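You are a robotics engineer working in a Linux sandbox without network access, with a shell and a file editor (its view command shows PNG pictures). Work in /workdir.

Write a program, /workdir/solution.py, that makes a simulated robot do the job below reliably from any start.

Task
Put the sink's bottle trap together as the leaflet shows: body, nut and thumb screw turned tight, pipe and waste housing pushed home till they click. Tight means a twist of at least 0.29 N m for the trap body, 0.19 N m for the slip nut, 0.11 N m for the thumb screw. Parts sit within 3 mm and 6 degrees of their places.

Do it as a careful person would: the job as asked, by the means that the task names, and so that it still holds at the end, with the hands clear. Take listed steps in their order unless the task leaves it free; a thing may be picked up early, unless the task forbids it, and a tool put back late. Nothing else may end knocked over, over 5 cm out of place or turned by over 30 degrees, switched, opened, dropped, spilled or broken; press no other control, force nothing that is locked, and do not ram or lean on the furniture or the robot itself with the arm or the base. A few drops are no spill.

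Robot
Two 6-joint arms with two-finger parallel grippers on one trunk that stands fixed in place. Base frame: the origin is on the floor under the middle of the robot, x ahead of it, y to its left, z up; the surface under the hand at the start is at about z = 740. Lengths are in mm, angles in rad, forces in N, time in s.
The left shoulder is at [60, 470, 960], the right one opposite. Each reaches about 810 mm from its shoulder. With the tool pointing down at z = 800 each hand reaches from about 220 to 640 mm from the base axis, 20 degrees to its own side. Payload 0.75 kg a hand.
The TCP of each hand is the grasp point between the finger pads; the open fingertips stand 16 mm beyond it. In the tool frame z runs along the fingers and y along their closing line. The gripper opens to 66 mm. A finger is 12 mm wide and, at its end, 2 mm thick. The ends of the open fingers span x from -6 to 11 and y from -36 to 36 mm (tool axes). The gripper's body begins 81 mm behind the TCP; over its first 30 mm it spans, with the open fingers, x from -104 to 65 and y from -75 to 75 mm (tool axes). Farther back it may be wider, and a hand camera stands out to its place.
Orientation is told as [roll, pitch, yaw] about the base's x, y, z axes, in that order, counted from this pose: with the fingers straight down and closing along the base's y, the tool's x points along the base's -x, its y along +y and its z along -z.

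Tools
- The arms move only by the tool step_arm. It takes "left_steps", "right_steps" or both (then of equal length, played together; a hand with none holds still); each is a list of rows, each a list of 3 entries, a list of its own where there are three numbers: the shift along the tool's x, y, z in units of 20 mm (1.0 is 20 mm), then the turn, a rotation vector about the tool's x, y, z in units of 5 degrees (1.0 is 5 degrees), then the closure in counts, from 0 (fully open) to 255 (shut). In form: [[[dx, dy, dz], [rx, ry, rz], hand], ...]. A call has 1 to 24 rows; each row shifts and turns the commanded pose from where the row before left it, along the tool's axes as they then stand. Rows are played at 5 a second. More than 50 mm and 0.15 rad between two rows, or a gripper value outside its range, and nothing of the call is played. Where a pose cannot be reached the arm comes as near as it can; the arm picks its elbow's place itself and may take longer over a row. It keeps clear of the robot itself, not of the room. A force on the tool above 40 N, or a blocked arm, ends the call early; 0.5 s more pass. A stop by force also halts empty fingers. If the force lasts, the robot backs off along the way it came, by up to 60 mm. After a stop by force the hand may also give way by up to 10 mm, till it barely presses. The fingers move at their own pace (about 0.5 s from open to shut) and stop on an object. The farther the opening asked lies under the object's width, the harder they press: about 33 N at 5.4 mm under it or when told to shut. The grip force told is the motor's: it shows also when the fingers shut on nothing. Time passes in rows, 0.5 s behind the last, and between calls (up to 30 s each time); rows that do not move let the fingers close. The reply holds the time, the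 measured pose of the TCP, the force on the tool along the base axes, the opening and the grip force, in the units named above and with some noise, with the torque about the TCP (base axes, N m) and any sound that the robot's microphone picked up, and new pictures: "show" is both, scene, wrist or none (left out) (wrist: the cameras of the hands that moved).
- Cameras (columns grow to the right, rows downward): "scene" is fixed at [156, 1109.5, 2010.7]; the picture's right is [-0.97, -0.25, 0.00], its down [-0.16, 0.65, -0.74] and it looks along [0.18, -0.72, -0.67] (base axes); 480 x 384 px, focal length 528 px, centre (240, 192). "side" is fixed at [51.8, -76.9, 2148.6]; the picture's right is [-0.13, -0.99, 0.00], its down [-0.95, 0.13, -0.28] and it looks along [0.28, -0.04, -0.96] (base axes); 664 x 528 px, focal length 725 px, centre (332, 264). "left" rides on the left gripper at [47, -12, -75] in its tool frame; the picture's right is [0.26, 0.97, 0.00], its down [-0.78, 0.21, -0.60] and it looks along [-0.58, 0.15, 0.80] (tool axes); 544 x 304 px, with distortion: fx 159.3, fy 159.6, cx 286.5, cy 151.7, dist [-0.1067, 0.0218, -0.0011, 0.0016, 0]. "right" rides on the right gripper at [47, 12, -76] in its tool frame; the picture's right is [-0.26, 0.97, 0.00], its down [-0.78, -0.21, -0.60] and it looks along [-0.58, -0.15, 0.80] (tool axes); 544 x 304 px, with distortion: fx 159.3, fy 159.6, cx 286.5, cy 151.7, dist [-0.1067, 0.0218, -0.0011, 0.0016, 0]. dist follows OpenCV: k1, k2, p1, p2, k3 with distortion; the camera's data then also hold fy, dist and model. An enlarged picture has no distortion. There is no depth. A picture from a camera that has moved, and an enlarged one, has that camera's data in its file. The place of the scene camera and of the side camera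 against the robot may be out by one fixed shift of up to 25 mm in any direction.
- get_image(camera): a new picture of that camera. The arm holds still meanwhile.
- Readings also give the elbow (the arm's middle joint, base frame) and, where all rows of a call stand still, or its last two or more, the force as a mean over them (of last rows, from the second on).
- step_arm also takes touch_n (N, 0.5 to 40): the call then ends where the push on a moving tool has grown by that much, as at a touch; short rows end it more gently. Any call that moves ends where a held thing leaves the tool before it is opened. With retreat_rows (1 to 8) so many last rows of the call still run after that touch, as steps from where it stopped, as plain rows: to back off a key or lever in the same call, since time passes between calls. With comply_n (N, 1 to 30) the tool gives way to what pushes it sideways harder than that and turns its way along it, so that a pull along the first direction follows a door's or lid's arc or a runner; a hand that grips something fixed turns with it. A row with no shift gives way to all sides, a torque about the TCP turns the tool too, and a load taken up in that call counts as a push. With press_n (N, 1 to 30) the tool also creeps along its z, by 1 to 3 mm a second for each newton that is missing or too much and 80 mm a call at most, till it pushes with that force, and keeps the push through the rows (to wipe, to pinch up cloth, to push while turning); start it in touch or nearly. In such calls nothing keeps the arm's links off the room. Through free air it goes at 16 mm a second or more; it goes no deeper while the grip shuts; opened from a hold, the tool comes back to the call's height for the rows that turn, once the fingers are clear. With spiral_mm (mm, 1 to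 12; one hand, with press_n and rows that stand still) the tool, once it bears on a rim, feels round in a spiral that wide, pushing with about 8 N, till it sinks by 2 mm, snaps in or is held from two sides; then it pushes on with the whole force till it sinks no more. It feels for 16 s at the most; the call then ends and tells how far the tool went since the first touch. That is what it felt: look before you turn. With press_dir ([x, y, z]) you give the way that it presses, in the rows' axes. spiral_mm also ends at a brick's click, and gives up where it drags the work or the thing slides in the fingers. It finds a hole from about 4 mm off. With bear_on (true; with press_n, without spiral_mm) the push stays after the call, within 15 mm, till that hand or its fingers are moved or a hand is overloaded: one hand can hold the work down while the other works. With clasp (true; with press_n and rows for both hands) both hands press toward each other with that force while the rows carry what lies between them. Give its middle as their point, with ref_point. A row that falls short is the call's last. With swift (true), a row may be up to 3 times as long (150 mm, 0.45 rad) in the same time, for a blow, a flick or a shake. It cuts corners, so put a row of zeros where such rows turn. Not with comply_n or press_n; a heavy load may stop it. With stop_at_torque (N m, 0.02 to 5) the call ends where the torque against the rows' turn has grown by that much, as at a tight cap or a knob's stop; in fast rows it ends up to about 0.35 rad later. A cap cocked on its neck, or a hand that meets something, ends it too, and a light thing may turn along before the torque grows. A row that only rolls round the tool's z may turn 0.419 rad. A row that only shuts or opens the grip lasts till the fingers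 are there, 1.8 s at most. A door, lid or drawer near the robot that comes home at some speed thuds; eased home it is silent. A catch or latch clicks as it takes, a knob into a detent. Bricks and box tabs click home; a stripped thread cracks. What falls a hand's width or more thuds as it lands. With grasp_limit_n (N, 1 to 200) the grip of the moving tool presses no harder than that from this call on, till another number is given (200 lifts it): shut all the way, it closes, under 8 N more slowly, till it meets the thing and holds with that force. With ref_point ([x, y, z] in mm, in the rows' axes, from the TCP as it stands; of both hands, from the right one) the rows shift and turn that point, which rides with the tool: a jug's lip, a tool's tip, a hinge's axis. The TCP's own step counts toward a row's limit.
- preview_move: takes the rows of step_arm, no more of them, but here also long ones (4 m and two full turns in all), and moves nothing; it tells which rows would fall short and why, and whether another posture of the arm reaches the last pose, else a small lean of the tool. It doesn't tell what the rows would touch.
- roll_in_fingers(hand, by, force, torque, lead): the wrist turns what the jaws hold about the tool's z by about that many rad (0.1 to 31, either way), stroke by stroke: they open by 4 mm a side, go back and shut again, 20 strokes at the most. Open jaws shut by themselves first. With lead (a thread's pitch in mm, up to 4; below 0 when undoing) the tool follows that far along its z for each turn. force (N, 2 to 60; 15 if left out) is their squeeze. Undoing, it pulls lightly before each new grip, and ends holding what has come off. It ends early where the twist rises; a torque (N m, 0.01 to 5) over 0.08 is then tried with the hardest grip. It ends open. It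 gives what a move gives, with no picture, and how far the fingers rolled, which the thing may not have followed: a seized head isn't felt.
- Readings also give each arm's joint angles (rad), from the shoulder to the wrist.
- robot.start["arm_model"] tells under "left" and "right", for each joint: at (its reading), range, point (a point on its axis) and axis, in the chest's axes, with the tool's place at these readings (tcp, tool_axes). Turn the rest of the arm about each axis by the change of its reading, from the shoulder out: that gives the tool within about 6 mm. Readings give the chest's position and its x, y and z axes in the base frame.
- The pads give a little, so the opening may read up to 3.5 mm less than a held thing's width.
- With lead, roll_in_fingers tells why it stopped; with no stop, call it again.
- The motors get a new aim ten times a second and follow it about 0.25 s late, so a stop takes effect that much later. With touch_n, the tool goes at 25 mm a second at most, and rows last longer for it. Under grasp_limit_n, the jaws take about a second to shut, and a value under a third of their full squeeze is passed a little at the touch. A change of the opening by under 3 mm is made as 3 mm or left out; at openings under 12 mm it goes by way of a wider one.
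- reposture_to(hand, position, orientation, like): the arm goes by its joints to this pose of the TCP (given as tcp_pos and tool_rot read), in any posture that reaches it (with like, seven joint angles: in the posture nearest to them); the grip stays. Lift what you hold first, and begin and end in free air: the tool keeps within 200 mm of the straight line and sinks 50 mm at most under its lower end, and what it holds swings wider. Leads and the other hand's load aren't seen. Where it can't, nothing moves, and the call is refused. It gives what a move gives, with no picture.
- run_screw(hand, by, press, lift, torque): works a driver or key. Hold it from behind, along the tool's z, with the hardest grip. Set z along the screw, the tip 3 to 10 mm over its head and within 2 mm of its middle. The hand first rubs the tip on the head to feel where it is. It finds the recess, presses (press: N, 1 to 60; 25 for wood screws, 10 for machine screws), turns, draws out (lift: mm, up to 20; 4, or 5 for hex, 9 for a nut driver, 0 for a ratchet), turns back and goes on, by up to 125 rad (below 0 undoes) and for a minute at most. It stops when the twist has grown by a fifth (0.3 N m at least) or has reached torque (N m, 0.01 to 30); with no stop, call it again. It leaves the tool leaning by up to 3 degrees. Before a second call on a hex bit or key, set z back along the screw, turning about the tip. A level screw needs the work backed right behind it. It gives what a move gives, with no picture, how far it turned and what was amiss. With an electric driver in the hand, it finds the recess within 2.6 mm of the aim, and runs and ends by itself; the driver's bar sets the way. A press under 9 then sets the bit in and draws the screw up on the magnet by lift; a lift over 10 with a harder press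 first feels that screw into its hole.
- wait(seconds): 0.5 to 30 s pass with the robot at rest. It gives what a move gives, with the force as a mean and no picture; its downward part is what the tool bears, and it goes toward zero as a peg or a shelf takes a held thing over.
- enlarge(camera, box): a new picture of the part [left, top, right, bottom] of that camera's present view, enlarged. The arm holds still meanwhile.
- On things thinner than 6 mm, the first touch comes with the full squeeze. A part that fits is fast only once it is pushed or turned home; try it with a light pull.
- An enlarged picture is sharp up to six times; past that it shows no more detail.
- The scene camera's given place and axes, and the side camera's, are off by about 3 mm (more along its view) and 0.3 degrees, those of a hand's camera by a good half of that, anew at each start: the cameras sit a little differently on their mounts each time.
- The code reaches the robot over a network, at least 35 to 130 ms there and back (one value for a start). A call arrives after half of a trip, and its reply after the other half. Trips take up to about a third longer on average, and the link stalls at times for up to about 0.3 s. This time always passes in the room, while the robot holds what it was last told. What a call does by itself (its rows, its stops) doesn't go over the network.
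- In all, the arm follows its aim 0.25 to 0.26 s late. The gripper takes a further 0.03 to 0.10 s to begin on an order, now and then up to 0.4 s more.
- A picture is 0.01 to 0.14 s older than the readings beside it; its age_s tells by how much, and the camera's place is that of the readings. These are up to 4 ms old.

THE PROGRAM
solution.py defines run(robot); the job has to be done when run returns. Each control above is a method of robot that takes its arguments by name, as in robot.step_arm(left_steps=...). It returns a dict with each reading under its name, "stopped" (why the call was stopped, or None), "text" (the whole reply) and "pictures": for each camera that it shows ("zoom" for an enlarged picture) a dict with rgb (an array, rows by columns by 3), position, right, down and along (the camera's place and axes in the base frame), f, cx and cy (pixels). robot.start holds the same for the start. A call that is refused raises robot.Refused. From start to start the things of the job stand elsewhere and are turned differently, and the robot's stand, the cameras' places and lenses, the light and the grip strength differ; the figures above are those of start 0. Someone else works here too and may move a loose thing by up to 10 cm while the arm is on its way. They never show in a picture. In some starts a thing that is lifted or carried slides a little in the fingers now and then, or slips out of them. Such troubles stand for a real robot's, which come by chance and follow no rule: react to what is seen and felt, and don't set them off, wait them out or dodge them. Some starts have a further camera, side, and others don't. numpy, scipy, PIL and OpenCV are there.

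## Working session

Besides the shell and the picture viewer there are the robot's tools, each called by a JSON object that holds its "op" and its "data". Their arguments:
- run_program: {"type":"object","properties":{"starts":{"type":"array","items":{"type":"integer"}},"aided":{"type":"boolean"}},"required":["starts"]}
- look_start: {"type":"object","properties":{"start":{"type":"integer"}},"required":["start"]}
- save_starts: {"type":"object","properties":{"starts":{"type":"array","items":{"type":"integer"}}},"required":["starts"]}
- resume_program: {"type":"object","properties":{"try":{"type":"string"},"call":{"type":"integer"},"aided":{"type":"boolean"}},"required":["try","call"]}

Start 0 reads:
time: 0.0
left_tcp_pos: [349.5, 43.6, 971.2]
left_tool_rot: [0.019, 0.014, -0.005]
left_force: [-0.5, 0.3, 0.0]
left_moment: [0.04, 0.02, 0.0]
left_gripper_width: 66.0
left_grip_force: 0.0
left_joint angles: [0.974, 0.607, 0.0, 0.969, 0.002, 1.59, 0.969]
left_elbow: [183.9, 288.1, 1172.0]
right_tcp_pos: [408.1, -387.8, 1085.6]
right_tool_rot: [-0.007, 0.019, 0.002]
right_force: [-0.1, -0.4, 0.2]
right_moment: [0.0, -0.01, 0.04]
right_gripper_width: 66.0
right_grip_force: 0.1
right_joint angles: [0.234, 0.012, 0.0, 1.471, -0.002, 1.679, 0.232]
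right_elbow: [121.0, -455.0, 1259.0]
chest position: [-0.1, -0.0, 960.0]
chest axes: [[1.0, 0.0, 0.0], [0.0, 1.0, 0.0], [0.0, 0.0, 1.0]]
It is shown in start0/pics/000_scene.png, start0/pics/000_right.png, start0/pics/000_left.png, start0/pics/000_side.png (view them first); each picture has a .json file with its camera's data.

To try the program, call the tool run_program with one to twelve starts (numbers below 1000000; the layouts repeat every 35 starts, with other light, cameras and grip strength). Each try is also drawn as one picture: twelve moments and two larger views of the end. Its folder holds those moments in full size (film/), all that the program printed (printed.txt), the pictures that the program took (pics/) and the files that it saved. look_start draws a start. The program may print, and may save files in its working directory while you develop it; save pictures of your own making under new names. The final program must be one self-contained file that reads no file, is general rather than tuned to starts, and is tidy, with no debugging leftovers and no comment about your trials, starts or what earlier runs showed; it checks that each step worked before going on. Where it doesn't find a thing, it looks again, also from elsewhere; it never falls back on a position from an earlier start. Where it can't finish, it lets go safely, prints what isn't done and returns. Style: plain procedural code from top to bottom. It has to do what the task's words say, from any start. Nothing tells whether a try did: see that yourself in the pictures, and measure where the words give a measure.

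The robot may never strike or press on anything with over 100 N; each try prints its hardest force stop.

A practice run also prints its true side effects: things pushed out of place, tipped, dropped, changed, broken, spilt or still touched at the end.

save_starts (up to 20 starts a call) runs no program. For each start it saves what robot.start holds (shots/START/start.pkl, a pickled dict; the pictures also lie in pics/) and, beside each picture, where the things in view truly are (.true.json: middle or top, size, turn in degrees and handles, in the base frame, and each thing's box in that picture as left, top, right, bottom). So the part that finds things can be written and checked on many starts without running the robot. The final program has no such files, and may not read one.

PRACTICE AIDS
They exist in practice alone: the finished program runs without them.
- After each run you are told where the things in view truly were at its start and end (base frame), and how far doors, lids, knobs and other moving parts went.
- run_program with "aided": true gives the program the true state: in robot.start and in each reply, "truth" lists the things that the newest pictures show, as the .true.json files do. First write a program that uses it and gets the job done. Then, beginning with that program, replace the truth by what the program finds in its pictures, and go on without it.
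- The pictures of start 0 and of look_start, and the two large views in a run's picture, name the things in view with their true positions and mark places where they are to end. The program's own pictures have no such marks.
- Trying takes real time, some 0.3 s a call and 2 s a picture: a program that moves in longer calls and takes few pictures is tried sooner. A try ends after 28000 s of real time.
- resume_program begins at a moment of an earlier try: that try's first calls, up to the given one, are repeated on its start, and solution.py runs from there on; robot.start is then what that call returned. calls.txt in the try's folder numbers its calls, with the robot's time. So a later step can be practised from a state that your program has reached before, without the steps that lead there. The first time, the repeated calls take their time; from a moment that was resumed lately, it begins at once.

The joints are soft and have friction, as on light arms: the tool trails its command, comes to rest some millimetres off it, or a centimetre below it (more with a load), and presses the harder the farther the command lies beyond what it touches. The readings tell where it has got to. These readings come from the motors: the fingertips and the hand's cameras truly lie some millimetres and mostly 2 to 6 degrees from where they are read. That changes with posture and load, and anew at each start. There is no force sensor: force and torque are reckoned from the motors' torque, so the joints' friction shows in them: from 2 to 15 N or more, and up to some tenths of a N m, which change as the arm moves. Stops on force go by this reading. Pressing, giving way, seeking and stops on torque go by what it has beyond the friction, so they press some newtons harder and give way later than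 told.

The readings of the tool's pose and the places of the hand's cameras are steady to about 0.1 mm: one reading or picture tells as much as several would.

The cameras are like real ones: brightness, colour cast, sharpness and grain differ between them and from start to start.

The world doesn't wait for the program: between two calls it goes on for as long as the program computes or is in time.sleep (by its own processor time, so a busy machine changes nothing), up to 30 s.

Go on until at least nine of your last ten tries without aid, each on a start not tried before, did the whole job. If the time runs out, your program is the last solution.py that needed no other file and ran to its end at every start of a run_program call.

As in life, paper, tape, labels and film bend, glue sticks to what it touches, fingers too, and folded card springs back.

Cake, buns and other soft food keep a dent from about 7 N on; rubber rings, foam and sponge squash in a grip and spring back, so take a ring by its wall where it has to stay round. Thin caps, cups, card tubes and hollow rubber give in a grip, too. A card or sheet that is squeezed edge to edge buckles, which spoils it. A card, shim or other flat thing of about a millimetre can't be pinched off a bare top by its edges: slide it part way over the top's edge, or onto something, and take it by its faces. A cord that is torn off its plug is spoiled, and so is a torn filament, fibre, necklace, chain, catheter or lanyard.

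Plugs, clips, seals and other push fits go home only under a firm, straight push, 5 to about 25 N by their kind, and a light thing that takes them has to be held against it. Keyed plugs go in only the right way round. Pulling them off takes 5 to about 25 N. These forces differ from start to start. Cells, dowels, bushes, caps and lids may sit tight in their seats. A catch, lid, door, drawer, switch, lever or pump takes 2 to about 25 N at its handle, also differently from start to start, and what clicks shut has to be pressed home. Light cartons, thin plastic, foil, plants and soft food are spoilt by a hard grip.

```bash
cd /workdir; ls -laR . | head -50; cat start0/pics/*.json; nproc; python3 -c "import cv2, numpy, scipy; print(cv2.__version__, numpy.__version__, scipy.__version__)"
```

```text
.:
total 16
drwxr-xr-x  4 agent agent 4096 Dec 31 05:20 .
drwxr-xr-x 22 root  root  4096 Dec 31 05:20 ..
drwxr-xr-x  2 agent agent 4096 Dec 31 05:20 pics
drwxr-xr-x  3 agent agent 4096 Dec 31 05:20 start0

./pics:
total 8
drwxr-xr-x 2 agent agent 4096 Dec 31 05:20 .
drwxr-xr-x 4 agent agent 4096 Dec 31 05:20 ..

./start0:
total 12
drwxr-xr-x 3 agent agent 4096 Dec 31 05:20 .
drwxr-xr-x 4 agent agent 4096 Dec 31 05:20 ..
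drwxr-xr-x 2 agent agent 4096 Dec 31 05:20 pics

./start0/pics:
total 1228
drwxr-xr-x 2 agent agent   4096 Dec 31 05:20 .
drwxr-xr-x 3 agent agent   4096 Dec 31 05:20 ..
-rw-r--r-- 1 agent agent    273 Jan  1  1970 000_left.json
-rw-r--r-- 1 agent agent 212706 Jan  1  1970 000_left.png
-rw-r--r-- 1 agent agent    276 Jan  1  1970 000_right.json
-rw-r--r-- 1 agent agent 203589 Jan  1  1970 000_right.png
-rw-r--r-- 1 agent agent    198 Jan  1  1970 000_scene.json
-rw-r--r-- 1 agent agent 291276 Jan  1  1970 000_scene.png
-rw-r--r-- 1 agent agent    195 Jan  1  1970 000_side.json
-rw-r--r-- 1 agent agent 519272 Jan  1  1970 000_side.png
{"position": [303.4, 29.4, 1046.5], "right": [-0.2492, 0.9682, 0.0219], "down": [0.7851, 0.1887, 0.5899], "along": [0.567, 0.1642, -0.8072], "f": 159.3, "cx": 286.5, "cy": 151.7, "fy": 159.6, "dist": [-0.1067, 0.0218, -0.0011, 0.0016, 0], "model": "radial", "age_s": 0.023}{"position": [361.7, -375.3, 1162.7], "right": [0.2564, 0.9665, -0.0111], "down": [0.7869, -0.202, 0.583], "along": [0.5613, -0.1582, -0.8124], "f": 159.3, "cx": 286.5, "cy": 151.7, "fy": 159.6, "dist": [-0.1067, 0.0218, -0.0011, 0.0016, 0], "model": "radial", "age_s": 0.021}{"position": [156.0, 1109.5, 2010.7], "right": [-0.9691, -0.2467, 0.0], "down": [-0.1649, 0.6479, -0.7436], "along": [0.1834, -0.7207, -0.6686], "f": 527.5, "cx": 240.0, "cy": 192.0, "age_s": 0.058}{"position": [51.8, -76.9, 2148.6], "right": [-0.1342, -0.991, 0.0], "down": [-0.9517, 0.1289, -0.2788], "along": [0.2763, -0.0374, -0.9603], "f": 725.3, "cx": 332.0, "cy": 264.0, "age_s": 0.069}2
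4.12.0 2.3.5 1.16.1
```

View /workdir/start0/pics/000_scene.png

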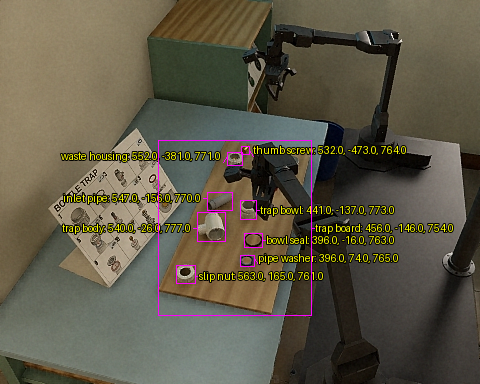

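View /workdir/start0/pics/000_side.png

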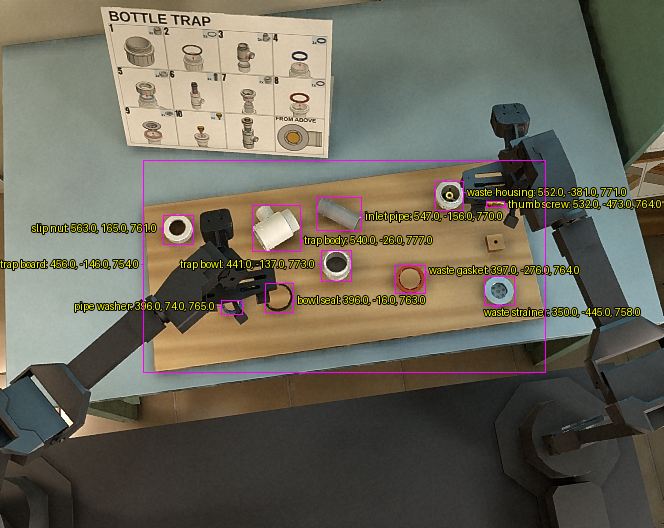

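View /workdir/start0/pics/000_left.png

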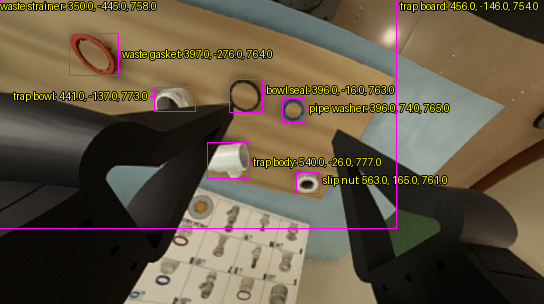

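View /workdir/start0/pics/000_right.png

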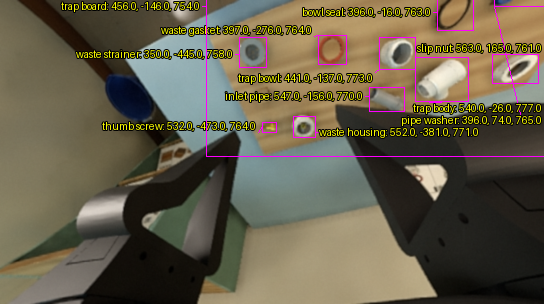

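{"op": "save_starts", "data": {"starts": [0,1,2,3,4,5,6,7,8,9,10,11,12,13,14,15,16,17,18,19]}}

```text
shots/0: start.pkl, pics/000_scene.true.json, pics/000_right.true.json, pics/000_left.true.json, pics/000_side.true.json
shots/1: start.pkl, pics/000_scene.true.json, pics/000_right.true.json, pics/000_left.true.json, pics/000_side.true.json
shots/2: start.pkl, pics/000_scene.true.json, pics/000_right.true.json, pics/000_left.true.json, pics/000_side.true.json
shots/3: start.pkl, pics/000_scene.true.json, pics/000_right.true.json, pics/000_left.true.json, pics/000_side.true.json
shots/4: start.pkl, pics/000_scene.true.json, pics/000_right.true.json, pics/000_left.true.json, pics/000_side.true.json
shots/5: start.pkl, pics/000_scene.true.json, pics/000_right.true.json, pics/000_left.true.json, pics/000_side.true.json
shots/6: start.pkl, pics/000_scene.true.json, pics/000_right.true.json, pics/000_left.true.json, pics/000_side.true.json
shots/7: start.pkl, pics/000_scene.true.json, pics/000_right.true.json, pics/000_left.true.json, pics/000_side.true.json
shots/8: start.pkl, pics/000_scene.true.json, pics/000_right.true.json, pics/000_left.true.json, pics/000_side.true.json
shots/9: start.pkl, pics/000_scene.true.json, pics/000_right.true.json, pics/000_left.true.json, pics/000_side.true.json
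shots/10: start.pkl, pics/000_scene.true.json, pics/000_right.true.json, pics/000_left.true.json, pics/000_side.true.json
shots/11: start.pkl, pics/000_scene.true.json, pics/000_right.true.json, pics/000_left.true.json, pics/000_side.true.json
shots/12: start.pkl, pics/000_scene.true.json, pics/000_right.true.json, pics/000_left.true.json, pics/000_side.true.json
shots/13: start.pkl, pics/000_scene.true.json, pics/000_right.true.json, pics/000_left.true.json, pics/000_side.true.json
shots/14: start.pkl, pics/000_scene.true.json, pics/000_right.true.json, pics/000_left.true.json, pics/000_side.true.json
shots/15: start.pkl, pics/000_scene.true.json, pics/000_right.true.json, pics/000_left.true.json, pics/000_side.true.json
shots/16: start.pkl, pics/000_scene.true.json, pics/000_right.true.json, pics/000_left.true.json, pics/000_side.true.json
shots/17: start.pkl, pics/000_scene.true.json, pics/000_right.true.json, pics/000_left.true.json, pics/000_side.true.json
shots/18: start.pkl, pics/000_scene.true.json, pics/000_right.true.json, pics/000_left.true.json, pics/000_side.true.json
shots/19: start.pkl, pics/000_scene.true.json, pics/000_right.true.json, pics/000_left.true.json, pics/000_side.true.json
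```

```bash
cd /workdir; cat > solution.py <<'EOF'
import numpy as np
from PIL import Image
def run(robot):
    print({k:v for k,v in robot.start.items() if k not in('pictures',)})
    i=0
    for box in ([95,0,340,165],[100,15,220,75],[215,15,335,75],[105,60,225,115],[215,60,335,115],[115,100,230,160],[215,100,335,160],
                [150,190,270,290],[240,185,370,290],[400,160,530,310],[200,270,310,330]):
        r=robot.enlarge(camera='side',box=box)
        p=r['pictures']['zoom']
        print({k:v for k,v in p.items() if k!='rgb'},p['rgb'].shape)
        Image.fromarray(p['rgb']).save(f'z{i}.png'); i+=1
    print({k:v for k,v in r.items() if k not in('pictures',)})
EOF
```

```text
(no output)
```

{"op": "run_program", "data": {"starts": [0], "aided": true}}

```text
start 0: the program ran to its end; ended at 3 s after 11 calls; force stops 0; side effects: none; picture: runs/002_start0/film.png
truly, at the start (base frame, mm): trap bowl middle [441.0, -137.0, 773.0], turned -108.0 degrees; bowl seal middle [396.0, -16.0, 763.0], turned -90.0 degrees; pipe washer middle [396.0, 74.0, 765.0], turned -90.0 degrees; waste gasket middle [397.0, -276.0, 764.0], turned -90.0 degrees; waste strainer middle [350.0, -445.0, 758.0], turned -138.0 degrees; trap body middle [540.0, -26.0, 777.0], turned 26.0 degrees; slip nut middle [563.0, 165.0, 761.0], turned 123.0 degrees; inlet pipe middle [547.0, -156.0, 770.0], turned 149.0 degrees; waste housing middle [552.0, -381.0, 771.0], turned 104.0 degrees; thumb screw middle [532.0, -473.0, 764.0], turned -20.0 degrees; trap board middle [456.0, -146.0, 754.0], turned -90.0 degrees
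truly, at the end (base frame, mm): trap bowl middle [441.0, -137.0, 773.0], turned -108.0 degrees; bowl seal middle [396.0, -16.0, 763.0], turned -90.0 degrees; pipe washer middle [396.0, 74.0, 765.0], turned -90.0 degrees; waste gasket middle [397.0, -276.0, 764.0], turned -90.0 degrees; waste strainer middle [350.0, -445.0, 758.0], turned -138.0 degrees; trap body middle [540.0, -26.0, 777.0], turned 26.0 degrees; slip nut middle [563.0, 165.0, 761.0], turned 123.0 degrees; inlet pipe middle [547.0, -156.0, 770.0], turned 149.0 degrees; waste housing middle [552.0, -381.0, 771.0], turned 104.0 degrees; thumb screw middle [532.0, -473.0, 764.0], turned -20.0 degrees; trap board middle [456.0, -146.0, 754.0], turned -90.0 degrees
8, 'cx': 976.2, 'cy': 390.7, 'age_s': 0.082} (528, 664, 3)
{'position': array([  51.8,  -76.9, 2148.6]), 'right': array([-0.1342, -0.991 ,  0.    ]), 'down': array([-0.9517,  0.1289, -0.2788]), 'along': array([ 0.2763, -0.0374, -0.9603]), 'f': 3647.4, 'cx': 467.8, 'cy': 397.3, 'age_s': 0.074} (528, 664, 3)
{'position': array([  51.8,  -76.9, 2148.6]), 'right': array([-0.1342, -0.991 ,  0.    ]), 'down': array([-0.9517,  0.1289, -0.2788]), 'along': array([ 0.2763, -0.0374, -0.9603]), 'f': 2553.2, 'cx': -136.2, 'cy': 366.1, 'age_s': 0.076} (528, 664, 3)
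{'position': array([  51.8,  -76.9, 2148.6]), 'right': array([-0.1342, -0.991 ,  0.    ]), 'down': array([-0.9517,  0.1289, -0.2788]), 'along': array([ 0.2763, -0.0374, -0.9603]), 'f': 4378.4, 'cx': 796.8, 'cy': 46.7, 'age_s': 0.078} (528, 664, 3)
{'stopped': None, 'text': '6.04 times; it has an f, cx and cy of its own', '6.04 times; it has an f, cx and cy of its own': '', 'truth': [{'name': 'trap bowl', 'centre': [441.0, -137.0, 773.0], 'size': [58.0, 58.0, 43.0], 'yaw': -108.0, 'tilt': 0, 'foot_top_z': [752.0, 795.0]}, {'name': 'bowl seal', 'centre': [396.0, -16.0, 763.0], 'size': [57.0, 57.0, 3.0], 'yaw': -90.0, 'tilt': 0, 'foot_top_z': [762.0, 765.0]}, {'name': 'pipe washer', 'centre': [396.0, 74.0, 765.0], 'size': [41.0, 41.0, 6.0], 'yaw': -90.0, 'tilt': 0, 'foot_top_z': [762.0, 768.0]}, {'name': 'waste gasket', 'centre': [397.0, -276.0, 764.0], 'size': [57.0, 57.0, 4.0], 'yaw': -90.0, 'tilt': 0, 'foot_top_z': [762.0, 766.0]}, {'name': 'waste strainer', 'centre': [350.0, -445.0, 758.0], 'size': [58.0, 58.0, 12.0], 'yaw': -138.0, 'tilt': 0, 'foot_top_z': [752.0, 764.0]}, {'name': 'trap body', 'centre': [540.0, -26.0, 777.0], 'size': [80.0, 57.0, 78.0], 'yaw': 26.0, 'tilt': 91, 'foot_top_z': [741.0, 814.0]}, {'name': 'slip nut', 'centre': [563.0, 165.0, 761.0], 'size': [55.0, 55.0, 19.0], 'yaw': 123.0, 'tilt': 0, 'foot_top_z': [752.0, 771.0]}, {'name': 'inlet pipe', 'centre': [547.0, -156.0, 770.0], 'size': [38.0, 38.0, 85.0], 'yaw': 149.0, 'tilt': 87, 'foot_top_z': [743.0, 797.0]}, {'name': 'waste housing', 'centre': [552.0, -381.0, 771.0], 'size': [57.0, 57.0, 39.0], 'yaw': 104.0, 'tilt': 0, 'foot_top_z': [752.0, 791.0]}, {'name': 'thumb screw', 'centre': [532.0, -473.0, 764.0], 'size': [24.0, 24.0, 37.0], 'yaw': -20.0, 'tilt': 90, 'foot_top_z': [750.0, 778.0]}, {'name':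 'trap board', 'centre': [456.0, -146.0, 754.0], 'size': [760.0, 340.0, 28.0], 'yaw': -90.0, 'tilt': 0, 'foot_top_z': [740.0, 768.0]}]}
```

```bash
cd /workdir; ls -R runs | head -60; head -c 7000 runs/002_start0/printed.txt; cat shots/0/pics/000_side.true.json | head -c 1500; ls
```

```text
runs:
002_start0

runs/002_start0:
calls.txt
film
film.png
pics
printed.txt
solution.py
z0.png
z1.png
z10.png
z2.png
z3.png
z4.png
z5.png
z6.png
z7.png
z8.png
z9.png

runs/002_start0/film:
00_0s.png
01_0s.png
02_0s.png
03_0s.png
04_0s.png
05_0s.png
06_3s.png
07_3s.png
08_3s.png
09_3s.png
10_3s.png
11_3s.png

runs/002_start0/pics:
000_left.json
000_left.png
000_right.json
000_right.png
000_scene.json
000_scene.png
000_side.json
000_side.png
001_zoom.json
001_zoom.png
002_zoom.json
002_zoom.png
003_zoom.json
003_zoom.png
004_zoom.json
004_zoom.png
005_zoom.json
005_zoom.png
006_zoom.json
006_zoom.png
007_zoom.json
007_zoom.png
008_zoom.json
{'stopped': None, 'text': 'time: 0.0\nleft_tcp_pos: [349.5, 43.6, 971.2]\nleft_tool_rot: [0.019, 0.014, -0.005]\nleft_force: [-0.5, 0.3, 0.0]\nleft_moment: [0.04, 0.02, 0.0]\nleft_gripper_width: 66.0\nleft_grip_force: 0.0\nleft_joint angles: [0.974, 0.607, 0.0, 0.969, 0.002, 1.59, 0.969]\nleft_elbow: [183.9, 288.1, 1172.0]\nright_tcp_pos: [408.1, -387.8, 1085.6]\nright_tool_rot: [-0.007, 0.019, 0.002]\nright_force: [-0.1, -0.4, 0.2]\nright_moment: [0.0, -0.01, 0.04]\nright_gripper_width: 66.0\nright_grip_force: 0.1\nright_joint angles: [0.234, 0.012, 0.0, 1.471, -0.002, 1.679, 0.232]\nright_elbow: [121.0, -455.0, 1259.0]\nchest position: [-0.1, -0.0, 960.0]\nchest axes: [[1.0, 0.0, 0.0], [0.0, 1.0, 0.0], [0.0, 0.0, 1.0]]', 'time': 0.0, 'left_tcp_pos': [349.5, 43.6, 971.2], 'left_tool_rot': [0.019, 0.014, -0.005], 'left_force': [-0.5, 0.3, 0.0], 'left_moment':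 [0.04, 0.02, 0.0], 'left_gripper_width': 66.0, 'left_grip_force': 0.0, 'left_joint angles': [0.974, 0.607, 0.0, 0.969, 0.002, 1.59, 0.969], 'left_elbow': [183.9, 288.1, 1172.0], 'right_tcp_pos': [408.1, -387.8, 1085.6], 'right_tool_rot': [-0.007, 0.019, 0.002], 'right_force': [-0.1, -0.4, 0.2], 'right_moment': [0.0, -0.01, 0.04], 'right_gripper_width': 66.0, 'right_grip_force': 0.1, 'right_joint angles': [0.234, 0.012, 0.0, 1.471, -0.002, 1.679, 0.232], 'right_elbow': [121.0, -455.0, 1259.0], 'chest position': [-0.1, -0.0, 960.0], 'chest axes': [[1.0, 0.0, 0.0], [0.0, 1.0, 0.0], [0.0, 0.0, 1.0]], 'truth': [{'name': 'trap bowl', 'centre': [441.0, -137.0, 773.0], 'size': [58.0, 58.0, 43.0], 'yaw': -108.0, 'tilt': 0, 'foot_top_z': [752.0, 795.0]}, {'name': 'bowl seal', 'centre': [396.0, -16.0, 763.0], 'size': [57.0, 57.0, 3.0], 'yaw': -90.0, 'tilt': 0, 'foot_top_z': [762.0, 765.0]}, {'name': 'pipe washer', 'centre': [396.0, 74.0, 765.0], 'size': [41.0, 41.0, 6.0], 'yaw': -90.0, 'tilt': 0, 'foot_top_z': [762.0, 768.0]}, {'name': 'waste gasket', 'centre': [397.0, -276.0, 764.0], 'size': [57.0, 57.0, 4.0], 'yaw': -90.0, 'tilt': 0, 'foot_top_z': [762.0, 766.0]}, {'name': 'waste strainer', 'centre': [350.0, -445.0, 758.0], 'size': [58.0, 58.0, 12.0], 'yaw': -138.0, 'tilt': 0, 'foot_top_z': [752.0, 764.0]}, {'name': 'trap body', 'centre': [540.0, -26.0, 777.0], 'size': [80.0, 57.0, 78.0], 'yaw': 26.0, 'tilt': 91, 'foot_top_z': [741.0, 814.0]}, {'name': 'slip nut', 'centre': [563.0, 165.0, 761.0], 'size': [55.0, 55.0, 19.0], 'yaw': 123.0, 'tilt': 0, 'foot_top_z': [752.0, 771.0]}, {'name': 'inlet pipe', 'centre': [547.0, -156.0, 770.0], 'size': [38.0, 38.0, 85.0], 'yaw': 149.0, 'tilt': 87, 'foot_top_z': [743.0, 797.0]}, {'name': 'waste housing', 'centre': [552.0, -381.0, 771.0], 'size':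 [57.0, 57.0, 39.0], 'yaw': 104.0, 'tilt': 0, 'foot_top_z': [752.0, 791.0]}, {'name': 'thumb screw', 'centre': [532.0, -473.0, 764.0], 'size': [24.0, 24.0, 37.0], 'yaw': -20.0, 'tilt': 90, 'foot_top_z': [750.0, 778.0]}, {'name': 'trap board', 'centre': [456.0, -146.0, 754.0], 'size': [760.0, 340.0, 28.0], 'yaw': -90.0, 'tilt': 0, 'foot_top_z': [740.0, 768.0]}], 'arm_model': {'left': {'at': [0.97424, 0.6072, 0.0, 0.96901, 0.0014, 1.58965, 0.96813], 'range': [[-3.05433, 3.05433], [-1.81514, 1.22173], [0.0, 0.0], [0.03491, 3.10669], [-3.05433, 3.05433], [-1.8326, 2.19911], [-3.05433, 3.05433]], 'point': [[60.0, 470.0, -48.1], [60.0, 470.0, 0.0], [60.0, 470.0, 0.0], [183.7, 287.9, 212.4], [296.0, 122.5, 211.3], [352.2, 39.7, 210.8], [350.6, 41.8, 106.0]], 'axis': [[0.0, 0.0, -1.0], [0.8273, 0.5618, 0.0], [0.0, 0.0, 0.0], [0.8273, 0.5618, 0.0], [-0.5618, 0.8273, 0.0054], [0.8273, 0.5618, -0.0015], [0.0149, -0.0193, 0.9997]], 'slides': [False, False, False, False, False, False, False], 'tcp': [349.3, 43.6, 11.1], 'tool_axes': [[-0.9999, 0.0051, 0.0142], [0.0054, 0.9998, 0.0192], [-0.0141, 0.0193, -0.9997]]}, 'right': {'at': [0.23335, 0.01169, 0.0, 1.47201, -0.0014, 1.67936, 0.23143], 'range': [[-3.05433, 3.05433], [-1.81514, 1.22173], [0.0, 0.0], [0.03491, 3.10669], [-3.05433, 3.05433], [-1.8326, 2.19911], [-3.05433, 3.05433]], 'point': [[60.0, -470.0, -48.0], [60.0, -470.0, 0.0], [60.0, -470.0, 0.0], [121.3, -455.4, 299.3], [315.2, -409.4, 316.7], [412.1, -386.3, 325.4], [409.9, -387.0, 220.7]], 'axis': [[0.0, 0.0, 1.0], [-0.2312, 0.9729, 0.0], [0.0, 0.0, 0.0], [-0.2312, 0.9729, 0.0], [0.9692, 0.2304, 0.0871], [-0.2311, 0.9729, -0.0014], [-0.0205, -0.0063, -0.9998]], 'slides': [False, False, False, False, False, False, False], 'tcp': [408.1, -387.6, 125.7], 'tool_axes': [[-0.9998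, -0.0009, 0.0197], [-0.001, 1.0, -0.0063], [-0.0197, -0.0063, -0.9998]]}}}
{'position': array([  51.8,  -76.9, 2148.6]), 'right': array([-0.1342, -0.991 ,  0.    ]), 'down': array([-0.9517,  0.1289, -0.2788]), 'along': array([ 0.2763, -0.0374, -0.9603]), 'f': 1965.8, 'cx': 642.3, 'cy': 715.5, 'age_s': 0.052} (528, 664, 3)
{'position': array([  51.8,  -76.9, 2148.6]), 'right': array([-0.1342, -0.991 ,  0.    ]), 'down': array([-0.9517,  0.1289, -0.2788]), 'along': array([ 0.2763, -0.0374, -0.9603]), 'f': 4013.5, 'cx': 1283.7, 'cy': 1460.8, 'age_s': 0.044} (528, 664, 3)
{'position': array([  51.8,  -76.9, 2148.6]), 'right': array([-0.1342, -0.991 ,  0.    ]), 'down': array([-0.9517,  0.1289, -0.2788]), 'along': array([ 0.2763, -0.0374, -0.9603]), 'f': 4013.5, 'cx': 647.4, 'cy': 1460.8, 'age_s': 0.093} (528, 664, 3)
{'position': array([  51.8,  -76.9, 2148.6]), 'right': array([-0.1342, -0.991 ,  0.    ]), 'down': array([-0.9517,  0.1289, -0.2788]), 'along': array([ 0.2763, -0.0374, -0.9603]), 'f': 4013.5, 'cx': 1256.1, 'cy': 1240.6, 'age_s': 0.086} (528, 664, 3)
{'position': array([  51.8,  -76.9, 2148.6]), 'right': array([-0.1342, -0.991 ,  0.    ]), 'down': array([-0.9517,  0.1289, -0.2788]), 'along': array([ 0.2763, -0.0374, -0.9603]), 'f': 4013.5, 'cx': 647.4, 'cy': 1240.6, 'age_s': 0.068} (528, 664, 3)
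{'position': array([  51.8,  -76.9, 2148.6]), 'right': array([-0.1342, -0.991 ,  0.    ]), 'down': array([-0.9517,  0.1289, -0.2788]), 'along': array([ 0.2763, -0.0374, -0.9603]), 'f': 4188.0, 'cx': 1252.9, 'cy': 1037.7, 'age_s': 0.05} (528, 664, 3)
{'position': array([  51.8,  -76.9, 2148.6]), 'right': array([-0.1342, -0.991 ,  0.    ]), 'down': array([-0.9517,  0.1289, -0.2788]), 'along': array([ 0.2763, -0.0374, -0.9603]), 'f': 4013.5, 'cx': 647.4, 'cy': 1005.5, 'age_s': 0.042} (528, 664, 3)
{'position': array([  51.8,  -76.9, 2148.6]), 'right': array([-0.1342, -0.991 ,  0.    ]), 'down': array([-0.9517,  0.1289, -0.2788]), 'along': array([ 0.2763, -0.0374, -0.9603]), 'f': 3829.8, 'cx': 976.2, 'cy': 390.7, 'age_s': 0.082} (528, 664, 3)
{'position': array([  51.8,  -76.9, 2148.6]), 'right': array([-0.1342, -0.991 ,  0.    ]), 'down': array([-0.9517,  0.1289, -0.2788]), 'along': array([ 0.2763, -0.0374, -0.9603]), 'f': 3647.4, 'cx': 467.8, 'cy': 397.3, 'age_s': 0.074} (528, 664, 3)
{'position': array([  51.8,  -76.9, 2148.6]), 'right': array([-0.1342, -0.991 ,  0.    ]), 'down': array([-0.9517,  0.1289, -0.2788]), 'along': array([ 0.2763, -0.0374, -0.9603]), 'f': 2553.2,{"time_s": 0.0, "things": [{"name": "trap bowl", "centre": [441.0, -137.0, 773.0], "size": [58.0, 58.0, 43.0], "yaw": -108.0, "tilt": 0, "foot_top_z": [752.0, 795.0], "box": [321, 250, 351, 281]}, {"name": "bowl seal", "centre": [396.0, -16.0, 763.0], "size": [57.0, 57.0, 3.0], "yaw": -90.0, "tilt": 0, "foot_top_z": [762.0, 765.0], "box": [265, 283, 293, 312]}, {"name": "pipe washer", "centre": [396.0, 74.0, 765.0], "size": [41.0, 41.0, 6.0], "yaw": -90.0, "tilt": 0, "foot_top_z": [762.0, 768.0], "box": [221, 300, 242, 314]}, {"name": "waste gasket", "centre": [397.0, -276.0, 764.0], "size": [57.0, 57.0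, 4.0], "yaw": -90.0, "tilt": 0, "foot_top_z": [762.0, 766.0], "box": [395, 265, 425, 293]}, {"name": "waste strainer", "centre": [350.0, -445.0, 758.0], "size": [58.0, 58.0, 12.0], "yaw": -138.0, "tilt": 0, "foot_top_z": [752.0, 764.0], "box": [484, 276, 514, 305]}, {"name": "trap body", "centre": [540.0, -26.0, 777.0], "size": [80.0, 57.0, 78.0], "yaw": 26.0, "tilt": 91, "foot_top_z": [741.0, 814.0], "box": [252, 205, 300, 251]}, {"name": "slip nut", "centre": [563.0, 165.0, 761.0], "size": [55.0, 55.0, 19.0], "yaw": 123.0, "tilt": 0, "foot_top_z": [752.0, 771.0], "box": [163, 215, 193, 244]}, {"name": "inlet pipe", "centre": [547.0, -156.0, 770.0], "size": [38.0, 38.0, 85.0], "yaw": 149.0, "tilt": 87, "foot_top_z": [743.0, 797.0], "box": [316, 197, 361, 230]}, {"name": "waste housing", "centre": [552.0, -381.0, 771.0], "size": [57.0, 57.0, 39.0], "yaw": 104.0, "tilt": 0, "fopics
runs
shots
solution.py
start0
```

```bash
cd /workdir; mkdir -p tmp; cat > tmp/mont.py <<'EOF'
import sys
from PIL import Image, ImageDraw
def mont(files,out,cols,scale=1.0,label=True):
    ims=[Image.open(f).convert('RGB') if isinstance(f,str) else f for f in files]
    ims=[i.resize((int(i.width*scale),int(i.height*scale)),Image.LANCZOS) for i in ims]
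    w=max(i.width for i in ims);h=max(i.height for i in ims)
    rows=(len(ims)+cols-1)//cols
    M=Image.new('RGB',(w*cols,h*rows))
    for k,i in enumerate(ims):
        M.paste(i,((k%cols)*w,(k//cols)*h))
        if label and isinstance(files[k],str):
            ImageDraw.Draw(M).text(((k%cols)*w+2,(k//cols)*h+2),'/'.join(files[k].split('/')[-3:]).replace('/pics','').replace('.png',''),fill=(255,255,0))
    M.save(out)
if __name__=='__main__':
    mont(sys.argv[4:],sys.argv[1],int(sys.argv[2]),float(sys.argv[3]))
EOF
cd runs/002_start0; python3 ../../tmp/mont.py ../../tmp/m1.png 2 1 z1.png z2.png z3.png z4.png z5.png z6.png;  python3 ../../tmp/mont.py ../../tmp/m2.png 2 1 z7.png z8.png z9.png z10.png
```

```text
(no output)
```

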